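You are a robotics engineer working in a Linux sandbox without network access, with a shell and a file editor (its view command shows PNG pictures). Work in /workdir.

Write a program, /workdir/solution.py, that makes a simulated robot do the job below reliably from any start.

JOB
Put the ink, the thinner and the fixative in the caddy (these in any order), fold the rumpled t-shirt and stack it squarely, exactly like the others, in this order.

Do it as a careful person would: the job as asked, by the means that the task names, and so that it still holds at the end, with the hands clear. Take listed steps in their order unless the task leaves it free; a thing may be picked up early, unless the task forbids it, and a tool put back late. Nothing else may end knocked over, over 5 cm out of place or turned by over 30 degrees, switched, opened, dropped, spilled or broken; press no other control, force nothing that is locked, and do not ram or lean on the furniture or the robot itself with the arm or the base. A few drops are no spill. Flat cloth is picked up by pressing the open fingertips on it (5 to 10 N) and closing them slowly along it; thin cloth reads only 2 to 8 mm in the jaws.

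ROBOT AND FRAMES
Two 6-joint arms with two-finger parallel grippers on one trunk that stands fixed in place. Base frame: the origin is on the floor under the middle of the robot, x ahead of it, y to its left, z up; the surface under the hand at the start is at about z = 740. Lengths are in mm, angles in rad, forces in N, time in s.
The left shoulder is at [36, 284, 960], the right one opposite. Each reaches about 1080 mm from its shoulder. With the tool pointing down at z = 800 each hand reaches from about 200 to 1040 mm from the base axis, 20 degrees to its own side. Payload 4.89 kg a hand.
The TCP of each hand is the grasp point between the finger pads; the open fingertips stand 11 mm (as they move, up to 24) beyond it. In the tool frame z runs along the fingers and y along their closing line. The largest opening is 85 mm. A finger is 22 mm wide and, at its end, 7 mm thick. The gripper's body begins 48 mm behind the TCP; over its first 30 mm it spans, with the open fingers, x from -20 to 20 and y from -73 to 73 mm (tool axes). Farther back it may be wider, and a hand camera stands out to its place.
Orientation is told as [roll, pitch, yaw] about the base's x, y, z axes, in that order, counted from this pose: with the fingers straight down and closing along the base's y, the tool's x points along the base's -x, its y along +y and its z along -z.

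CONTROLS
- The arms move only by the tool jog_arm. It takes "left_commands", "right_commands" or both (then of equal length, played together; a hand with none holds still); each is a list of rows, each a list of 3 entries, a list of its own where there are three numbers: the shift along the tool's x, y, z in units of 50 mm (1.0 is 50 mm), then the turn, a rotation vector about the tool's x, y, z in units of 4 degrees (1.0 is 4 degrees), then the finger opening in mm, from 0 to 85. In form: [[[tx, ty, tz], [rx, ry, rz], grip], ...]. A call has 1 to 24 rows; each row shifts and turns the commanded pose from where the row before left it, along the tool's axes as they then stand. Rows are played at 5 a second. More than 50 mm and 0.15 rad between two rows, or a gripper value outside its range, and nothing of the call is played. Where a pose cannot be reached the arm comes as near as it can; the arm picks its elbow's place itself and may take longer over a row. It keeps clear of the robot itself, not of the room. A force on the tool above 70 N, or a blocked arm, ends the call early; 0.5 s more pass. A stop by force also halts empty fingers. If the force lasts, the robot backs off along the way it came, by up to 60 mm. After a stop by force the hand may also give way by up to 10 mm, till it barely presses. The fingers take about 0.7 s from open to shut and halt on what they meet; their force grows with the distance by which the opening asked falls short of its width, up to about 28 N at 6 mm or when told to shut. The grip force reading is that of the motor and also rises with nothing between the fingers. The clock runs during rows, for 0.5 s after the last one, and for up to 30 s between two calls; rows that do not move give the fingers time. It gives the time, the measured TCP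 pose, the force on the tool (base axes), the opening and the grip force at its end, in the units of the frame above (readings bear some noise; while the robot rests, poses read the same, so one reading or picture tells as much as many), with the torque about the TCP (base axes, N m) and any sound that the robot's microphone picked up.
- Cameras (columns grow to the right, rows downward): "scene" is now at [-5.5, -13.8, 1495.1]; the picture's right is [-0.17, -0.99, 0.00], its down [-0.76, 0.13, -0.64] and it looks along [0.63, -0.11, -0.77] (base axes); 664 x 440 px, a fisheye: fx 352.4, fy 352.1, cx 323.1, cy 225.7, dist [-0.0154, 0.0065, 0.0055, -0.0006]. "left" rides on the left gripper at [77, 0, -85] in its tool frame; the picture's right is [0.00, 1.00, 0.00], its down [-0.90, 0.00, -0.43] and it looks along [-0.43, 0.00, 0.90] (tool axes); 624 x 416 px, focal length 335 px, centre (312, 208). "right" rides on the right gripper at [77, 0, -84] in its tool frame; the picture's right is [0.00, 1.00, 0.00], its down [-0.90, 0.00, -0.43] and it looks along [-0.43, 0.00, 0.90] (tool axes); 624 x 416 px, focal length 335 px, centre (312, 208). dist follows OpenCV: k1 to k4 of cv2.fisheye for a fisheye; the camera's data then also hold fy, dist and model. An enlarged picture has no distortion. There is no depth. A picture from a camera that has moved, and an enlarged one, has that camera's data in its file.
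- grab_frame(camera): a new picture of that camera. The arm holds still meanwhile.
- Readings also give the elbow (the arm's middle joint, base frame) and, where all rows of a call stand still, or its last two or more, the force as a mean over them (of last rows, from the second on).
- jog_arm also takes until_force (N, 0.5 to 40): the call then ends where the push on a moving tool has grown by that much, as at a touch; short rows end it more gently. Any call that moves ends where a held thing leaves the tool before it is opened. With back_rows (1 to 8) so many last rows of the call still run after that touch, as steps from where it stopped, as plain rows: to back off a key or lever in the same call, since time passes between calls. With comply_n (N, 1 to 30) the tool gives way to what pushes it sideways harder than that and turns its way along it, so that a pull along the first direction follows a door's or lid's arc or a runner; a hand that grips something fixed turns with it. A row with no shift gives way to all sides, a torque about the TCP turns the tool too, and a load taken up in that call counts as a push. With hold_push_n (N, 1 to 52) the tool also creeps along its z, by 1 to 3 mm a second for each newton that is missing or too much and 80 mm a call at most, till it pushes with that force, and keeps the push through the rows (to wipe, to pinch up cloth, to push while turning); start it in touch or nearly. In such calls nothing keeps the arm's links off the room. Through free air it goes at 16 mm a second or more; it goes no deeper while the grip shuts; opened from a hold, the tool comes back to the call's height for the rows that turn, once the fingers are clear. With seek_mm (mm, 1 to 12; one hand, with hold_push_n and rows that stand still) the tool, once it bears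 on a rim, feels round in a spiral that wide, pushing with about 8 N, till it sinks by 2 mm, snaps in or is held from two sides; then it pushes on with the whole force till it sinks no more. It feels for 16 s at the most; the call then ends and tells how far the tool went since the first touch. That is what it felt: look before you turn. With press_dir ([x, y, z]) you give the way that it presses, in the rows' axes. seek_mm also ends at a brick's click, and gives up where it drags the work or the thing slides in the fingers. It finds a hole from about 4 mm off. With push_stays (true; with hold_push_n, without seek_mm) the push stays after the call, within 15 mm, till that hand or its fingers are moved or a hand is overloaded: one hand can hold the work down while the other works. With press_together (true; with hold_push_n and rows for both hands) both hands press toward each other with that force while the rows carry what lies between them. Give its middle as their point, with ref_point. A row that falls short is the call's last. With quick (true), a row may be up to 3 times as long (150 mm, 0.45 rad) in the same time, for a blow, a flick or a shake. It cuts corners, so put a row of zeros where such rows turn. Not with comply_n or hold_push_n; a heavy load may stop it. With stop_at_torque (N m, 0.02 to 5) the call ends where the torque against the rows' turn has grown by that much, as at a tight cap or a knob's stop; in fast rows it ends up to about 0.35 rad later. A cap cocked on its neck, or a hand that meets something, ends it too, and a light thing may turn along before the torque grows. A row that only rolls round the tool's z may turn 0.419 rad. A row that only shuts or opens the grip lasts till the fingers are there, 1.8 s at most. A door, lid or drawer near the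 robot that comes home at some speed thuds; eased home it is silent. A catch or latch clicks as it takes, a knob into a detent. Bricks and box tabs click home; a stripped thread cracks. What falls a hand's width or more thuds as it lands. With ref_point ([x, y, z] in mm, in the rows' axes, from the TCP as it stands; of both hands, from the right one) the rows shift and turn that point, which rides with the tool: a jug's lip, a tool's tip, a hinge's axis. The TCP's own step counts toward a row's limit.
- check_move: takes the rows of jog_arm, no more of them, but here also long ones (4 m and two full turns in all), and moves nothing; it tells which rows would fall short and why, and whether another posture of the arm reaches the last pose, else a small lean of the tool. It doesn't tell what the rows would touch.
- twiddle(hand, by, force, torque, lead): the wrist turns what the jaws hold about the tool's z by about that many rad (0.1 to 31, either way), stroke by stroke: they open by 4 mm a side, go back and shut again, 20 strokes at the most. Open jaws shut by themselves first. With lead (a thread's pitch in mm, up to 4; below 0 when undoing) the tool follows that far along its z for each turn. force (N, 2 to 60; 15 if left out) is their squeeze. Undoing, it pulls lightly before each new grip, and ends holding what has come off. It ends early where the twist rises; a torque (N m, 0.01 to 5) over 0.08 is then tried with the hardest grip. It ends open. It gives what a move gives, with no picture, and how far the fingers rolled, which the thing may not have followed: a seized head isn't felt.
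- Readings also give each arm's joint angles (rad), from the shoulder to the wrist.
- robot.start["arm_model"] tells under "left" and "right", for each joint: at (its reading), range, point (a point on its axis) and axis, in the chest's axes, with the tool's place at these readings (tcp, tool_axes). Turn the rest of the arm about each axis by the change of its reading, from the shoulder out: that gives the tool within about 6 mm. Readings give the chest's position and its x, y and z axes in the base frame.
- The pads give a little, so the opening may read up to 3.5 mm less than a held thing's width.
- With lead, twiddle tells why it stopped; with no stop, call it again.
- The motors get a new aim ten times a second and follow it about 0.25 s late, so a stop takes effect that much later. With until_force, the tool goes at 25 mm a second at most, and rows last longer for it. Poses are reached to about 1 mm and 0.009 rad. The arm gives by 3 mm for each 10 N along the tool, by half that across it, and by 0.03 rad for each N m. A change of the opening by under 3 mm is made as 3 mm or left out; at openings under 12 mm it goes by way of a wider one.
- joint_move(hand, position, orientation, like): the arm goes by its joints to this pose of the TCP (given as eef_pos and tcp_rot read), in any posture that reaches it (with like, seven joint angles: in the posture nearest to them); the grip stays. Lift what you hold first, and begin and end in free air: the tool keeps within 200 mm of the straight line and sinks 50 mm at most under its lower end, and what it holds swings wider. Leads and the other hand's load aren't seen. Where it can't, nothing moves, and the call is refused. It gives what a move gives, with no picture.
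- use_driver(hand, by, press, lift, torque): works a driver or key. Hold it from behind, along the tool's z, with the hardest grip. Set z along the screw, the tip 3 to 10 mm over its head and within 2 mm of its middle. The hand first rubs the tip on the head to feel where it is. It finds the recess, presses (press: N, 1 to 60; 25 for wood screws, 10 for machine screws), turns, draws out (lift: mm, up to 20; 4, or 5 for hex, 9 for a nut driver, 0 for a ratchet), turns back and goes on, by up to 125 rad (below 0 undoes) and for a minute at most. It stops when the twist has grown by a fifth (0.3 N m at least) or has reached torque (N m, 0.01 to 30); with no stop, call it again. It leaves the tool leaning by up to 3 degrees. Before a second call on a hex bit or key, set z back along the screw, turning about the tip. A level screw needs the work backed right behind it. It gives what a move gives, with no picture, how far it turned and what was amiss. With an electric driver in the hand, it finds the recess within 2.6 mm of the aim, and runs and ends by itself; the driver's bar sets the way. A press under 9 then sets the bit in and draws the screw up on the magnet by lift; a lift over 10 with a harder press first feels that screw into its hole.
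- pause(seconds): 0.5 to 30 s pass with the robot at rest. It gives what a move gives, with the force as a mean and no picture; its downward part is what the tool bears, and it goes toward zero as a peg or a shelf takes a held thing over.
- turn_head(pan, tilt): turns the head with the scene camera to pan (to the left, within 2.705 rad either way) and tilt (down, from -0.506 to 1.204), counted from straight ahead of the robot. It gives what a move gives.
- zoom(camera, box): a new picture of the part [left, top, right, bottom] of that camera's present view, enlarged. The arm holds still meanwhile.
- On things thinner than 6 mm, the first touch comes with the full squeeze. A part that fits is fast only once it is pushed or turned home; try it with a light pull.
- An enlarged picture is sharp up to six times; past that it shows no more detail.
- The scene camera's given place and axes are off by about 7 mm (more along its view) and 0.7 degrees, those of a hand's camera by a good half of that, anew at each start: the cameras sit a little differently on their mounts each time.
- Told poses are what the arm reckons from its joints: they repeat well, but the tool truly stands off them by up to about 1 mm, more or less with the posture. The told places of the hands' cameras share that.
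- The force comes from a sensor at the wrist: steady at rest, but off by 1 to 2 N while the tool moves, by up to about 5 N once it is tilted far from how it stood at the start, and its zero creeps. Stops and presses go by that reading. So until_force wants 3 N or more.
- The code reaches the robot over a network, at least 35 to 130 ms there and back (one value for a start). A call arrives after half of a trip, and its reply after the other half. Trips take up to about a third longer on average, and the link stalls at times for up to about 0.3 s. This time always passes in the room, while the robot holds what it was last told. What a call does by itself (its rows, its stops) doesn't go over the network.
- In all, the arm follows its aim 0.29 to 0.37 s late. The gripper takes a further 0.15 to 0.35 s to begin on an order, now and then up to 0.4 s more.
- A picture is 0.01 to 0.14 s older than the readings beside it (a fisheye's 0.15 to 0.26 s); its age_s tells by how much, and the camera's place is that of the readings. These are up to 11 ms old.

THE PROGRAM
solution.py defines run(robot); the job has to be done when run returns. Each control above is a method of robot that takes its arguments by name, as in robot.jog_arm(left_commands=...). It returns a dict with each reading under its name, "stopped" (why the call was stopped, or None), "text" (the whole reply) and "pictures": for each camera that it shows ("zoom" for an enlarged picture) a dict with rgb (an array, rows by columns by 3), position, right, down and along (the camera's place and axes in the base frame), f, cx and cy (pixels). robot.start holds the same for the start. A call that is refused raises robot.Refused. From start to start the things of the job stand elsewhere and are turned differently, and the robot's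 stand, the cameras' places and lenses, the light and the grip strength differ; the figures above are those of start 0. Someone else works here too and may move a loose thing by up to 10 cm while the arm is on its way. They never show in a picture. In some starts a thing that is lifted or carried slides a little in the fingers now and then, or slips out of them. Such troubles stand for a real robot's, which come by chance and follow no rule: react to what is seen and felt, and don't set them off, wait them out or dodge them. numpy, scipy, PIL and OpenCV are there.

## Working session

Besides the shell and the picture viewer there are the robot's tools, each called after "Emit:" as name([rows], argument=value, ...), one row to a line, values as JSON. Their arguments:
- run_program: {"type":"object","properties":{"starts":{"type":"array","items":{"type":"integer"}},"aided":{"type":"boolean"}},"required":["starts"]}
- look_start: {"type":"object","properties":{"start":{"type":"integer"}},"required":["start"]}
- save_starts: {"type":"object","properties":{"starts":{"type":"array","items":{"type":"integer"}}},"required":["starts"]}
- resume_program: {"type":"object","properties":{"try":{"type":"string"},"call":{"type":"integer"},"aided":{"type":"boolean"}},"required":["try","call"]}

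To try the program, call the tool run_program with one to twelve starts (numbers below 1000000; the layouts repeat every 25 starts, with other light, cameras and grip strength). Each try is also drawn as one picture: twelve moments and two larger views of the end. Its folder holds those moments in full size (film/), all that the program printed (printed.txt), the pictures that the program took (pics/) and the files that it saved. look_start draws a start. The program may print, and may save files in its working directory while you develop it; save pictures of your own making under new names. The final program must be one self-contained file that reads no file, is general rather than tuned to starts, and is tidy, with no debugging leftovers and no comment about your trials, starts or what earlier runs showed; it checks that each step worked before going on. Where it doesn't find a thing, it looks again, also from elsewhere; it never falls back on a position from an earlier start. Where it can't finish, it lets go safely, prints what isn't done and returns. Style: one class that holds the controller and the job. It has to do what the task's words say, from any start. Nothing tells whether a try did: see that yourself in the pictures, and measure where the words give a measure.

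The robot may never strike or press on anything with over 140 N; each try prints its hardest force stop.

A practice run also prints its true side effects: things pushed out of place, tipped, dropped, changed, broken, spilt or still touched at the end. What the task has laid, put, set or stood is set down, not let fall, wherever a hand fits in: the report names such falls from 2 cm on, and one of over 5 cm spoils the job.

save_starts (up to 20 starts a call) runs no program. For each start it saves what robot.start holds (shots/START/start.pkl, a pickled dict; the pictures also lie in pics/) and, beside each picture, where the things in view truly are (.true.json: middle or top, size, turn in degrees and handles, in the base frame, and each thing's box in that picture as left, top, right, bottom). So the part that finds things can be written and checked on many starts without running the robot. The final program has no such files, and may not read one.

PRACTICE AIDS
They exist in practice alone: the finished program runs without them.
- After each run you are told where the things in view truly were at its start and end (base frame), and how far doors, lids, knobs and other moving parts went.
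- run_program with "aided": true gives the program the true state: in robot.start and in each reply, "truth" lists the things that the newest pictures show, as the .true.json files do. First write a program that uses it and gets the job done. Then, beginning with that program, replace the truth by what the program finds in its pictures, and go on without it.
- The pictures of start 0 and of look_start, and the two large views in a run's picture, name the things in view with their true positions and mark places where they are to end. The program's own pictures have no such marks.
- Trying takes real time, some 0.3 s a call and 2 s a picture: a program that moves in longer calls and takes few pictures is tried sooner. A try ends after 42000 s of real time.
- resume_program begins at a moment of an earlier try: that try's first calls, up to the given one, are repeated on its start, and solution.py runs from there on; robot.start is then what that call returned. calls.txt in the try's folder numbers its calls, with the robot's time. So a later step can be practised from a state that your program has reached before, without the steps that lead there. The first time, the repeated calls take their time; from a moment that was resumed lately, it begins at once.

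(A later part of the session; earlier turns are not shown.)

```bash
cd /workdir && ls && cat tools/build.sh && cat tools/dev.py
```

```text
exp
pics
runs
shots
solution.py
src
start0
tools
view
cd /workdir; { cat src/1_motion.py; for f in src/2_vision.py src/3_bottles.py src/4_shirt.py; do echo; cat $f; done; [ "$1" = dev ] && cat tools/dev.py; } > solution.py
[ -n "$2" ] && sed -i "s/CLOCK_CAP, REAL_CAP, ONLY = .*/CLOCK_CAP, REAL_CAP, ONLY = $2/" solution.py
python3 -m py_compile solution.py && wc -l solution.py; rm -rf __pycache__


# ---- development wrapper (logging only)
import inspect, time, traceback, builtins
np.set_printoptions(suppress=True, precision=1, linewidth=250)
LOG = open("log.txt", "w"); T0 = time.time(); CLOCK_CAP, REAL_CAP, ONLY = 480, 4300, None
def say(*a): builtins.print(*a, file=LOG, flush=True)
def print(*a): say(*a) if a[0] == 'Setback:' else builtins.print(*a)
class Cut(BaseException): pass
SKIP = {"move", "play", "call", "run", "<module>", "fingers", "fold_and_stack", "stow_bottles", "<dictcomp>", "<genexpr>", "wrapped", "f"}
def stack():
    f = inspect.currentframe(); names = []
    while f:
        if f.f_code.co_filename == stack.__code__.co_filename and f.f_code.co_name not in SKIP | {"stack"} - ({"stack"} if "self" in f.f_locals else set()): names.append(f.f_code.co_name)
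        f = f.f_back
    names = names[::-1]
    return "/".join(n for i, n in enumerate(names) if i == 0 or names[i - 1] != n)
class Proxy:
    def __init__(s, robot): s.r, s.start, s.Refused, s.n, s.job, s.clock, s.last, s.npic = robot, robot.start, robot.Refused, 0, None, 0, None, 0
    def __getattr__(s, name):
        def call(**k):
            if s.clock > CLOCK_CAP or time.time() - T0 > REAL_CAP: raise Cut()
            s.n += 1
            try: r = getattr(s.r, name)(**k)
            except s.Refused as e: say(s.n, "REFUSED", name, e); raise
            s.clock = r.get("clock", s.clock)
            if "left_eef_pos" in r and name == "jog_arm":
                keep, s.job.state = s.job.state, r; t = ""
                for h in SIDE:
                    if h + "_commands" in k:
                        t += " | %s %s F%s w%.1f g%.0f" % (h[0], s.job.where(h)[:6].round().astype(int), np.round(r[h + "_contact_force"], 1), r[h + "_gripper_width"], r[h + "_grasp_force"])
                gap = s.job.clearance({h: s.job.where(h) for h in SIDE}); s.job.state = keep
                rows = len(next(v for key, v in k.items() if key.endswith("commands")))
                say(s.n, "t=%.1f r=%d" % (s.clock, time.time() - T0), stack(), "n%d" % rows, t, "gap%d" % gap if gap < 60 else "", "STOP " + r["stopped"] if r.get("stopped") else "", "SOUND " + str(r["sound"]) if r.get("sound") else "", *[l for l in r["text"].split("\n") if "out of reach" in l])
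            elif r.get("pictures"):
                s.npic += 1
                o = [o for o in r.get("truth") or [] if o["name"].startswith("painted")]
                d = {key: o[0].get(key) for key in ("own_corners", "neck", "top_z", "lies_open", "centre", "size", "yaw")} if o else None
                if ONLY: say("   truth", [(o["name"], np.round(o["centre"]), o.get("yaw"), o.get("size")) for o in r.get("truth") or [] if o["name"] in BOTTLE_HUES and "centre" in o])
                say(s.n, "t=%.1f" % s.clock, stack(), "PIC", s.npic, k.get("camera"), str(d).replace(".0", "") if d and d != s.last else ""); s.last = d or s.last
            return r
        return call
TIP = None
class Dev(Job):
    def set_down(s, hand, grip, slot, lift):
        global TIP
        if TIP is None: return Job.set_down(s, hand, grip, slot, lift)
        tip, TIP = TIP, None; now = s.where(hand); say("   TIPPING", tip)
        goal = s.pose(now, now[2] + 10, now[5], 0, tip * way(now[5]))
        s.move({hand: [s.altered(now, z=now[2] + 12), goal]}); s.let_go([hand], 60); s.robot.pause(seconds=2)
        raise RuntimeError("tipped")
    def find_bottles(s, pictures, **k):
        r = Job.find_bottles(s, pictures, **k); say("   bottles", k, {n: (f[0].round(), round(bearing(f[1])), round(float(h))) for n, (f, h) in r.items()}); return r
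    def snap(s, tag, view, centre, marks=(), half=400):
        im = np.ascontiguousarray(np.uint8(np.clip(view, 0, 255))); px = lambda p: (int((p[1] - GRID[0, 0, 1]) / CELL), int((p[0] - GRID[0, 0, 0]) / CELL))
        for P, c in marks:
            if len(P) > 3: cv2.polylines(im, [np.int32([px(p) for p in P])], True, c, 1)
            else: [cv2.circle(im, px(p), 3, c, 1) for p in P]
        a = px(centre); h = int(half / CELL); im = cv2.copyMakeBorder(im, h, h, h, h, 0)[max(a[1], 0):a[1] + 2 * h, max(a[0], 0):a[0] + 2 * h][::-1, ::-1].copy()
        cv2.putText(im, "%d %s" % (s.robot.clock, tag), (3, 12), 0, .45, (255, 255, 0)); cv2.imwrite("v%03d_%s.png" % (s.robot.n, tag), im[:, :, ::-1])
    def find_cloth(s, pictures, z):
        ok = Job.find_cloth(s, pictures, z); s.view = s.top_view(pictures, z)[0]
        say("   cloth", ok, s.cloth_centre, s.cloth_centre is not None and ("area", len(s.cloth) * 4, "rect", s.rectangle(s.cloth)[1] * 2, "print", s.print_area))
        if s.cloth_centre is not None and pictures[0].get("model") != "fisheye": s.snap("cloth", s.view, s.cloth_centre, [(s.outline, (0, 255, 0))], 320)
        return ok
    def find_pile(s, pictures, z):
        r = Job.find_pile(s, pictures, z); say("   pile", z, r and (r[0][0], round(bearing(r[0][1]), 1), r[1] * 2))
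        if r and pictures[0].get("model") != "fisheye": s.snap("pile", s.top_view(pictures, z)[0], r[0][0], [([place(r[0], a * r[1][0], b * r[1][1]) for a, b in ((1, 1), (1, -1), (-1, -1), (-1, 1))], (0, 255, 0))], 200)
        return r
    def grasp(s, options, *a, **k):
        o = options[0]; say("   plan", {h: t[0][:2] for h, t in o.items()}, "->", {h: t[-1][:3] for h, t in o.items()})
        s.snap("grip", s.view, s.cloth_centre, [([t[0][:2]], (255, 0, 0)) for t in o.values()] + [([t[-1][:2]], (0, 0, 255)) for t in o.values()], 320)
        return Job.grasp(s, options, *a, **k)
    def demand(s, errors, limit, complaint): say("   demand", complaint, round(float(np.abs(errors).max())), limit)
    def lone(s, frame, start, goal, end=16, least=32, centre=220, height=10):
        tracks = s.grasp(s.options([s.arcs({h: start}, {h: goal}, end, roll, least) for roll in ROLLS for h in SIDE], yaw=bearing(frame[1])))
        s.carry(tracks, 30, needs_all=False); s.let_go(tracks); s.look_at_shirt(place(frame, centre), height=height)
    def fold_side(s, frame, side, crease, other_half):
        collar = place(frame, local(frame, s.cloth)[0].min(), s.collar_lane(frame))
        frame = collar, unit(place(frame, 400, s.edges(frame, 400)[int(side < 0)] + side * other_half) - collar)
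        def point(scores):
            along, across = local(frame, s.cloth); return s.grip_point(scores(along, across * side), left_of(frame[1]))
        sleeve = lambda a, b: b - 0.35 * np.abs(a - 125) - 1000 * (a > 260)
        station, offset = local(frame, point(sleeve)); goal = place(frame, station, side * (2 * crease + 22) - offset)
        if MODE == "L":
            start = point(lambda a, b: b - 2 * np.abs(a - SEAM)); station, offset = local(frame, start)
            s.lone(frame, start, place(frame, station, side * (2 * crease + 14) - offset), least=42)
        s.lone(frame, point(sleeve), goal)
        along, across = local(frame, s.cloth); out = (across * side)[along > 330].max(); waist = side * s.edges(frame, 300)[int(side > 0)]
        say("   hem out", out, waist)
        if out > crease + 36 or out > waist + 24:
            s.lone(frame, point(lambda a, b: b + 0.3 * a - 1000 * (a < 330)), place(frame, along.max() - 16, side * 40), least=50)
        return frame
    def fold_sides(s, frame):
        if MODE != "E": return Job.fold_sides(s, frame)
        collar = place(frame, 0, s.collar_lane(frame)); frame = collar, unit(place(frame, 400, s.edges(frame, 400).mean()) - collar)
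        along, across = local(frame, s.cloth)
        starts = {h: s.grip_point(side * across + along, frame[1]) for h, side in SIDE.items()}
        goals = {h: place(frame, 2 * 222 + 26 - local(frame, p)[0], local(frame, p)[1]) for h, p in starts.items()}
        s.carry(s.grasp(s.options([s.arcs(starts, goals, 18, roll) for roll in ROLLS], (0, 12)), (0, -20, 20)), 30); s.let_go(SIDE)
        s.look_at_shirt(place(frame, 115), height=10)
        first = -1 if length(place(frame, 120, -150)) < length(place(frame, 120, 150)) else 1; crease = FOLDED_HALF_WIDTH
        for side in (first, -first):
            along, across = local(frame, s.cloth)
            start = s.grip_point(side * across - PULL * np.abs(along - STATION), left_of(frame[1])); station, offset = local(frame, start)
            s.lone(frame, start, place(frame, station, side * (2 * crease + SLACK) - offset), 22, 45, 115, 16)
            edges = np.array([s.edges(frame, a) for a in (50, 120, 190)]); say("   edges", edges.T)
            crease = FOLDED_HALF_WIDTH - np.clip(0.6 * (side * edges[:, int(side > 0)].mean() - FOLDED_HALF_WIDTH), -10, 10)
        return s.centred(frame, 60, 35)
    def fold_hem(s, frame): return frame if MODE == "E" else Job.fold_hem(s, frame)
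    def best_tracks(s, options, *a):
        t, room = s.choose(options, *a); say("   room", round(room), {h: t[h][0].round() for h in t})
        if room < 3: raise RuntimeError("no room for the hands")
        return t
    def recover(s, e):
        say("!!! SETBACK", e, [f.name for f in traceback.extract_tb(e.__traceback__)]); return Job.recover(s, e)
for _name in ("fold_place", "sleeves_place", "find_hem", "flat_frame", "pull_taut", "centred", "end_corners", "measure_caddy", "stack_fault", "collar_lane", "work_place"):
    def _w(name):
        def wrapped(s, *a, **k):
            r = getattr(Job, name)(s, *a, **k); say("   " + name, str(r).replace("array", "").replace("np.float64", "").replace("np.float32", "").replace(", dtype=float32", ""))
            if name == "pull_taut": s.robot.grab_frame(camera="scene")
            return r
        return wrapped
    if hasattr(Job, _name): setattr(Dev, _name, _w(_name))
CADDIES = [[640, -65], [572, -72], [726, -193], [619, -222], [572, -100], [518, 150], [610, -57], [802, -431], [659, -94], [611, -167], [700, -126], [590, 128], [664, -178], [639, -10], [680, -58], [708, -143], [711, -240], [652, -103], [584, -51], [695, -239], [670, -234], [666, -289], [568, -85], [615, -313], [589, -155]]
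MODE, SEAM, STATION, PULL, SLACK = "H", 310, 125, 0.35, 26
E1, E2 = {'MODE': 'E'}, {'MODE': 'E', 'STATION': 165, 'PULL': 1.0}
VARIANTS = {0: E1, 5: E1, 21: E1, 3: E2, 12: E2, 19: dict(E1, SLACK=16), 6: {'MODE': 'L'}, 10: {'MODE': 'L', 'SEAM': 350}, 17: {'MODE': 'L'}}
STACK_TOLERANCE = 999
def run(robot):
    c = [o["centre"][:2] for o in robot.start.get("truth") or [] if o["name"] == "caddy"]
    if c:
        layout = int(np.argmin(length(np.array(CADDIES) - c[0]))); globals().update(VARIANTS.get(layout, {})); say("layout", layout, VARIANTS.get(layout))
    p = Proxy(robot); j = p.job = Dev(p)
    try: getattr(j, ONLY)() if ONLY else j.run()
    except Cut: print("cut"); say("CUT")
    except Exception: say(traceback.format_exc()); print(traceback.format_exc()[-300:])
    print("end", round(p.clock), round(time.time() - T0)); LOG.close()
```

```bash
cd /workdir && cat src/1_motion.py
```

```text
"""Puts three bottles in a caddy, then folds a rumpled t-shirt and stacks it on the pile of folded ones.

Lengths are in mm, angles in degrees.
A pose is [x, y, z, lean x, lean y, yaw, opening]: where the shut fingertips are, which way and how far the fingers
lean off the vertical, and their turn. A track is a list of poses; tracks of the two hands are played in step.
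A frame is (origin, axis) on the table; a point in it is (along the axis, to the left of it).
A box is (frame, half sizes, height of its top).
"""
import itertools

import cv2
import numpy as np
from scipy import ndimage
from scipy.spatial import cKDTree
from scipy.spatial.transform import Rotation

TABLE, TABLE_DEPTH, HOVER = 740.0, 797.0, 870.0
SIDE = {"left": 1, "right": -1}
BASE = {hand: np.array([60.0, 420.0 * side]) for hand, side in SIDE.items()}
REST = {"left": np.array([430.0, 560, 1080, 0, 0, -60, 36]), "right": np.array([430.0, -450, 1080, 0, 0, 60, 36])}
DOWN = np.diag([-1.0, 1.0, -1.0])
UP = np.array([0.0, 0.0, 1.0])
FINGERTIP = 24.0

CELL = 2.0
GRID = np.stack(np.meshgrid(np.arange(100, 1400, CELL), np.arange(-750, 950, CELL), indexing="ij"), -1)
BOTTLE_HUES = {"ink": (315, 368), "thinner": (36, 66), "fixative": (216, 250)}
CADDY_HUES = (180, 213)
PANS = (-0.05, -0.4, 0.35)
NARROW, WIDE = (-150, 0), (-300, -110, 80)
BOTTLE_GRIP = TABLE + 36
TIME_LIMIT = 800.0
STACK_TOLERANCE = 24.0
ROLLS = (35, 18, 0)

# Half of the flat shirt, from the collar to the hem, and the size that it is folded to.
SHIRT = np.array([(0, 55), (30, 100), (60, 145), (112, 230), (185, 195), (230, 156), (445, 156)], float)
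FOLDED_LENGTH, FOLDED_HALF_WIDTH = 219.0, 89.0
LONE_SHIFT, HEM_LEAN = 15.0, 9.0


def way(angle):
    return np.stack([np.cos(np.radians(angle)), np.sin(np.radians(angle))], -1)


def bearing(vector):
    return np.degrees(np.arctan2(vector[..., 1], vector[..., 0]))


def length(vector):
    return np.linalg.norm(vector, axis=-1)


def unit(vector):
    return vector / max(length(vector), 1e-9)


def left_of(vector):
    return np.stack([-vector[..., 1], vector[..., 0]], -1)


def wrap(angle, period=360):
    return (angle + period / 2) % period - period / 2


def place(frame, along, across=0.0):
    return frame[0] + along * frame[1] + across * left_of(frame[1])


def local(frame, points):
    return (points - frame[0]) @ frame[1], (points - frame[0]) @ left_of(frame[1])


class Job:
    """The two-arm controller and the job. A step that fails raises RuntimeError and is taken up again by its caller."""

    def __init__(self, robot):
        self.robot = robot
        self.state = robot.start
        self.setbacks = (RuntimeError, ValueError, robot.Refused)
        self.opening = {hand: 85.0 for hand in SIDE}
        self.boxes = {}
        self.table = self.pile = None
        self.cloth = self.outline = self.cloth_tree = self.cloth_centre = None
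        self.print_area = 0.0

    # ---------------------------------------------------------------- the arms

    @staticmethod
    def pose(point, z, yaw, opening, lean=(0.0, 0.0)):
        return np.array([point[0], point[1], z, lean[0], lean[1], yaw, opening], float)

    @staticmethod
    def altered(pose, z=None, opening=None):
        return np.array([*pose[:2], pose[2] if z is None else z, *pose[3:6], pose[6] if opening is None else opening])

    @staticmethod
    def axes(pose):
        """The tool's axes, as columns."""
        lean = cv2.Rodrigues(np.radians([pose[4], -pose[3], 0.0]))[0]
        return lean @ cv2.Rodrigues(np.radians([0.0, 0.0, pose[5]]))[0] @ DOWN

    def backed(self, pose):
        """The pose drawn back along its fingers, to above all things on the table."""
        fingers = self.axes(pose)[:, 2]
        return pose + np.append(fingers * max(HOVER - pose[2], 0) / fingers[2], np.zeros(4))

    def where(self, hand):
        """The measured pose, with its yaw counted the way the wrist is wound."""
        axes = Rotation.from_euler("xyz", self.state[hand + "_tcp_rot"]).as_matrix() @ DOWN
        tip = np.array(self.state[hand + "_eef_pos"]) + FINGERTIP * axes[:, 2]
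        lean = unit(axes[:2, 2]) * np.degrees(np.arccos(min(-axes[2, 2], 1.0)))
        turn = self.axes(self.pose(tip, 0, 0, 0, lean)).T @ axes
        joints = np.degrees(self.state[hand + "_joint angles"])
        wound = SIDE[hand] * (joints[6] - joints[0])
        return self.pose(tip, tip[2], wound + wrap(-bearing(turn[:2, 0]) - wound), self.opening[hand], lean)

    def posture(self, hand, pose):
        """The tool's axes, the arm's forward direction, shoulder to forearm's end, and the wrist's roll."""
        axes = self.axes(pose)
        wrist = pose[:3] - (242 + FINGERTIP) * axes[:, 2] - [*BASE[hand], 960]
        heading = bearing(wrist) + SIDE[hand] * np.degrees(np.arcsin(134 / max(length(wrist[:2]), 140)))
        ahead = np.append(way(heading), 0)
        (x, y, z), (ax, ay, _) = axes[:, 2], ahead
        link = unit(np.array([-z * ax, -z * ay, x * ax + y * ay]))
        forearm_end = wrist - 100 * link
        roll = bearing(-(link @ axes))
        roll += 360 * np.round((pose[5] - heading - roll) / 360)
        return axes, ahead, np.array([forearm_end @ ahead, forearm_end[2]]), roll

    def fit(self, hand, pose):
        """The pose with the extra lean that the arm needs to reach it, and a yaw that the wrist can give."""
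        def strain(trial):
            forward, up = self.posture(hand, trial)[2]
            span = np.hypot(max(forward, 0), up)
            return span - np.clip(span, 160, 803)

        sign = np.sign(strain(pose))
        if sign:
            lean = self.pose((0, 0), 0, 0, 0, sign * way(bearing(pose[:2] - BASE[hand]) + 8 * SIDE[hand]))
            low, high = 0.0, 66.0
            for _ in range(8):
                middle = (low + high) / 2
                low, high = (middle, high) if sign * strain(pose + middle * lean) > 0 else (low, middle)
            pose = pose + high * lean
        roll = self.posture(hand, pose)[3]
        return pose - self.pose((0, 0), 0, roll - np.clip(roll, -168, 168), 0)

    def body(self, hand, pose):
        """Balls (x, y, z, radius) that cover the arm; the first thirty are the upper arm, the last ten the fingers."""
        axes, ahead, reach, _ = self.posture(hand, pose)
        x, y, z = axes.T
        span = np.clip(length(reach), 40, 816)
        raised = bearing(reach) + np.degrees(np.arccos((425 ** 2 + span ** 2 - 392 ** 2) / (850 * span)))
        shoulder = np.append(BASE[hand], 960)
        elbow, forearm_end = (shoulder + a * ahead + b * UP for a, b in (425 * way(raised), reach))
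        inward = -SIDE[hand] * np.append(left_of(ahead), 0)
        tcp = pose[:3] - FINGERTIP * z
        wrist = tcp - 242 * z
        links = [(shoulder + 136 * inward, shoulder + 136 * inward + 0.1 * (elbow - shoulder), 86),
                 (shoulder + 138 * inward, elbow + 138 * inward, 62),
                 (elbow + 80 * inward, elbow + 155 * inward - 0.1 * (elbow - shoulder), 96),
                 (elbow, forearm_end, 62), (forearm_end, forearm_end + 144 * inward, 50),
                 (forearm_end + 134 * inward, wrist, 48),
                 (wrist - 20 * z, tcp - 100 * z, 45), (tcp - 65 * z + 40 * y, tcp - 65 * z - 40 * y, 24),
                 (tcp - 95 * z + 60 * x, tcp - 95 * z + 85 * x, 25), (tcp - 110 * z - 30 * x, tcp - 110 * z - 50 * x, 22),
                 (tcp - 50 * z, tcp + 14 * z, 16)]
        ends = np.array([[[*a, radius], [*b, radius]] for a, b, radius in links])
        share = np.linspace(0, 1, 10)[:, None]
        return (ends[:, :1] * (1 - share) + ends[:, 1:] * share).reshape(-1, 4)

    @staticmethod
    def gap(first, second):
        return (length(first[:, None, :3] - second[:, :3]) - first[:, None, 3] - second[:, 3]).min()

    @staticmethod
    def off_box(box, points):
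        """Level distance from a box; below zero inside it."""
        along, across = np.abs(local(box[0], points)) - np.reshape(box[1], (2,) + (1,) * (np.ndim(points) - 1))
        return np.hypot(np.maximum(along, 0), np.maximum(across, 0)) + np.minimum(np.maximum(along, across), 0)

    def wall_room(self, body):
        """How far an arm keeps off the wall behind the table."""
        return TABLE_DEPTH - (local(self.table, body[:, :2])[0] + body[:, 3]).max() if self.table else np.inf

    def headroom(self, body):
        """How far an arm, its fingers aside, keeps off the wall, the table and the things on it."""
        balls = body[:-10]
        room = balls[:, 2] - TABLE
        for box in self.boxes.values():
            room = np.minimum(room, np.hypot(np.maximum(self.off_box(box, balls[:, :2]), 0),
                                             np.maximum(balls[:, 2] - box[2], 0)))
        return min((room - balls[:, 3]).min(), self.wall_room(body))

    def clearance(self, poses):
        """How far the arms keep off each other and off the wall."""
        bodies = [self.body(hand, poses[hand]) for hand in SIDE]
        return min(self.gap(*bodies), *map(self.wall_room, bodies))

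    def row(self, start, goal):
        before, after = self.axes(start), self.axes(goal)
        shift = goal[:3] - start[:3] - FINGERTIP * (after - before)[:, 2]
        return shift @ before, cv2.Rodrigues(before.T @ after)[0].ravel()

    def move(self, tracks, step=45.0, **options):
        """Leads the hands through their tracks; tells whether they got there."""
        now = {hand: self.where(hand) for hand in SIDE}
        rows, aims = {hand: [] for hand in tracks}, []
        least_gap = min(self.clearance(now) - 5, 0)
        for goals in zip(*tracks.values()):
            goals = {hand: self.fit(hand, goal) for hand, goal in zip(tracks, goals)}
            count, excess = 0, np.inf
            while excess > 1:
                count = max(count + 1, int(np.ceil(count * min(excess, 60))))
                if count > 150:
                    raise RuntimeError("no smooth way for the arm")
                legs = {hand: [now[hand]] + [self.fit(hand, pose) for pose in np.linspace(now[hand], goal, count + 1)[1:]]
                        for hand, goal in goals.items()}
                steps = {hand: [self.row(a, b) for a, b in zip(leg, leg[1:])] for hand, leg in legs.items()}
                excess = max(max(length(shift) / step, length(turn) / 0.14)
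                             for leg in steps.values() for shift, turn in leg)
            for index in range(count, 0, -2):
                if self.clearance({**now, **{hand: leg[index] for hand, leg in legs.items()}}) < least_gap:
                    raise RuntimeError("an arm would meet the other or the wall")
            aims += list(zip(*legs.values()))[1:]
            for hand, goal in goals.items():
                rows[hand] += [[(shift / 50).tolist(), (np.degrees(turn) / 4).tolist(), float(goal[6])]
                               for shift, turn in steps[hand]]
                now[hand] = legs[hand][-1]
        for first in range(0, len(aims), 24):
            self.play({hand: rows[hand][first:first + 24] for hand in rows}, **options)
            misses = [length(self.where(hand)[:3] - aim[:3]) for hand, aim in zip(rows, aims[:first + 24][-1])]
            if self.state["stopped"] or max(misses) > 20:
                return False
        return True

    def play(self, rows, **options):
        self.state = self.robot.jog_arm(**{hand + "_commands": rows[hand] for hand in rows}, **options)
        self.opening.update({hand: rows[hand][-1][2] for hand in rows})

    def fingers(self, hands, opening, rows=1, **options):
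        self.play({hand: [[[0, 0, 0], [0, 0, 0], float(opening)]] * rows for hand in hands}, **options)

    def width(self, hand):
        return self.state[hand + "_gripper_width"]

    def travel(self, goals):
        """Takes hands through the air to their goals, and the others to rest, by a route that keeps the arms apart."""
        now = {hand: self.where(hand) for hand in SIDE}
        low = {hand: [self.backed(pose)] for hand, pose in now.items() if pose[2] < HOVER - 15}
        if low:
            self.move(low)
            now = {hand: self.where(hand) for hand in SIDE}
        rest = {hand: self.altered(REST[hand], opening=self.opening[hand]) for hand in SIDE}
        goals = {hand: self.fit(hand, goal) for hand, goal in goals.items()}
        end = {**rest, **goals}

        def least_gap(route):
            return min(self.clearance({hand: self.fit(hand, a[hand] + share * (b[hand] - a[hand])) for hand in SIDE})
                       for a, b in zip([now] + route, route) for share in np.linspace(0.1, 1, 8))

        routes = [[end]] + [[{**now, hand: end[hand]}, end] for hand in SIDE]
        routes += [[{**now, first: rest[first]}, {**end, first: rest[first]}, end] for first in SIDE] + [[rest, end]]
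        enough = min(40, self.clearance(end) - 5, self.clearance(now) - 5)
        route = next((route for route in routes if least_gap(route) >= enough), None) or max(routes, key=least_gap)
        if not self.move({hand: [stage[hand] for stage in route] for hand in SIDE}):
            raise RuntimeError("an arm was stopped on its way")

    def choose(self, options, twists=(0,)):
        """Of several sets of tracks, each with the cameras on either side, the best one, and the room that it leaves."""
        best, best_score, best_room = None, -np.inf, None
        for tracks in options:
            choices = []
            for hand, track in tracks.items():
                unturned = self.posture(hand, self.fit(hand, self.pose(track[0], track[0][2], 0, 0, track[0][3:5])))[3]
                roll = wrap(track[0][5] + unturned, 180)
                turns = np.array([roll, roll - np.copysign(180, roll)]) - unturned - track[0][5]
                choices.append([self.rated(hand, track, turn, twist) for turn in turns for twist in twists])
            for chosen in itertools.product(*choices):
                room = min(choice["room"] for choice in chosen)
                cost = sum(choice["cost"] for choice in chosen)
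                if len(chosen) == 2 and min(room, 30) - cost > best_score:
                    room = min(room, *map(self.gap, chosen[0]["bodies"], chosen[1]["bodies"]))
                score = min(room, 30) + 5 * min(room - 8, 0) - cost
                if score > best_score:
                    best, best_score, best_room = dict(zip(tracks, (choice["track"] for choice in chosen))), score, room
            if best_score > 22:
                break
        return best, best_room

    def best_tracks(self, options, twists=(0,)):
        tracks, room = self.choose(options, twists)
        if room < 3:
            raise RuntimeError("no room for the hands")
        return tracks

    def rated(self, hand, track, turn, twist):
        """A track twisted so that both fingertips meet the table at its start, with its room and its drawbacks."""
        turned = np.array(track)
        for twist in twist + np.array(sorted(range(-90, 91, 5), key=abs)):
            turned[:, 5] = np.array(track)[:, 5] + turn + twist
            slope = abs(self.axes(self.fit(hand, turned[0]))[2, 1])
            if slope < 0.09:
                break
        fitted = np.array([self.fit(hand, pose) for pose in turned])
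        bodies = [self.body(hand, pose) for pose in (self.backed(fitted[0]), *fitted, self.backed(fitted[-1]))]
        unwound, lean = np.abs(fitted[:, 5] - turned[:, 5]), length(fitted[0, 3:5])
        cost = unwound[0] + 0.3 * unwound.max() + 0.01 * abs(turned[0, 5] - REST[hand][5]) + 0.15 * (abs(twist) + lean)
        room = min(*map(self.headroom, bodies), 5 * (62 - length(fitted[:, 3:5]).max()), 400 * (0.25 - slope))
        return {"track": list(turned), "bodies": bodies, "room": room, "cost": cost}

    def lean_needed(self, hand, points, z):
        """The lean with which a hand reaches these points at a height; large where it can't."""
        ranges = np.arange(600, 1101, 25.0)
        leans = [length(self.fit("left", self.pose(BASE["left"] + [r, 0], z, 0, 0))[3:5]) for r in ranges]
        distance = length(points - BASE[hand])
        return np.interp(distance, ranges, leans) + np.maximum(distance - 1050, 0) + np.maximum(280 - distance, 0)
```

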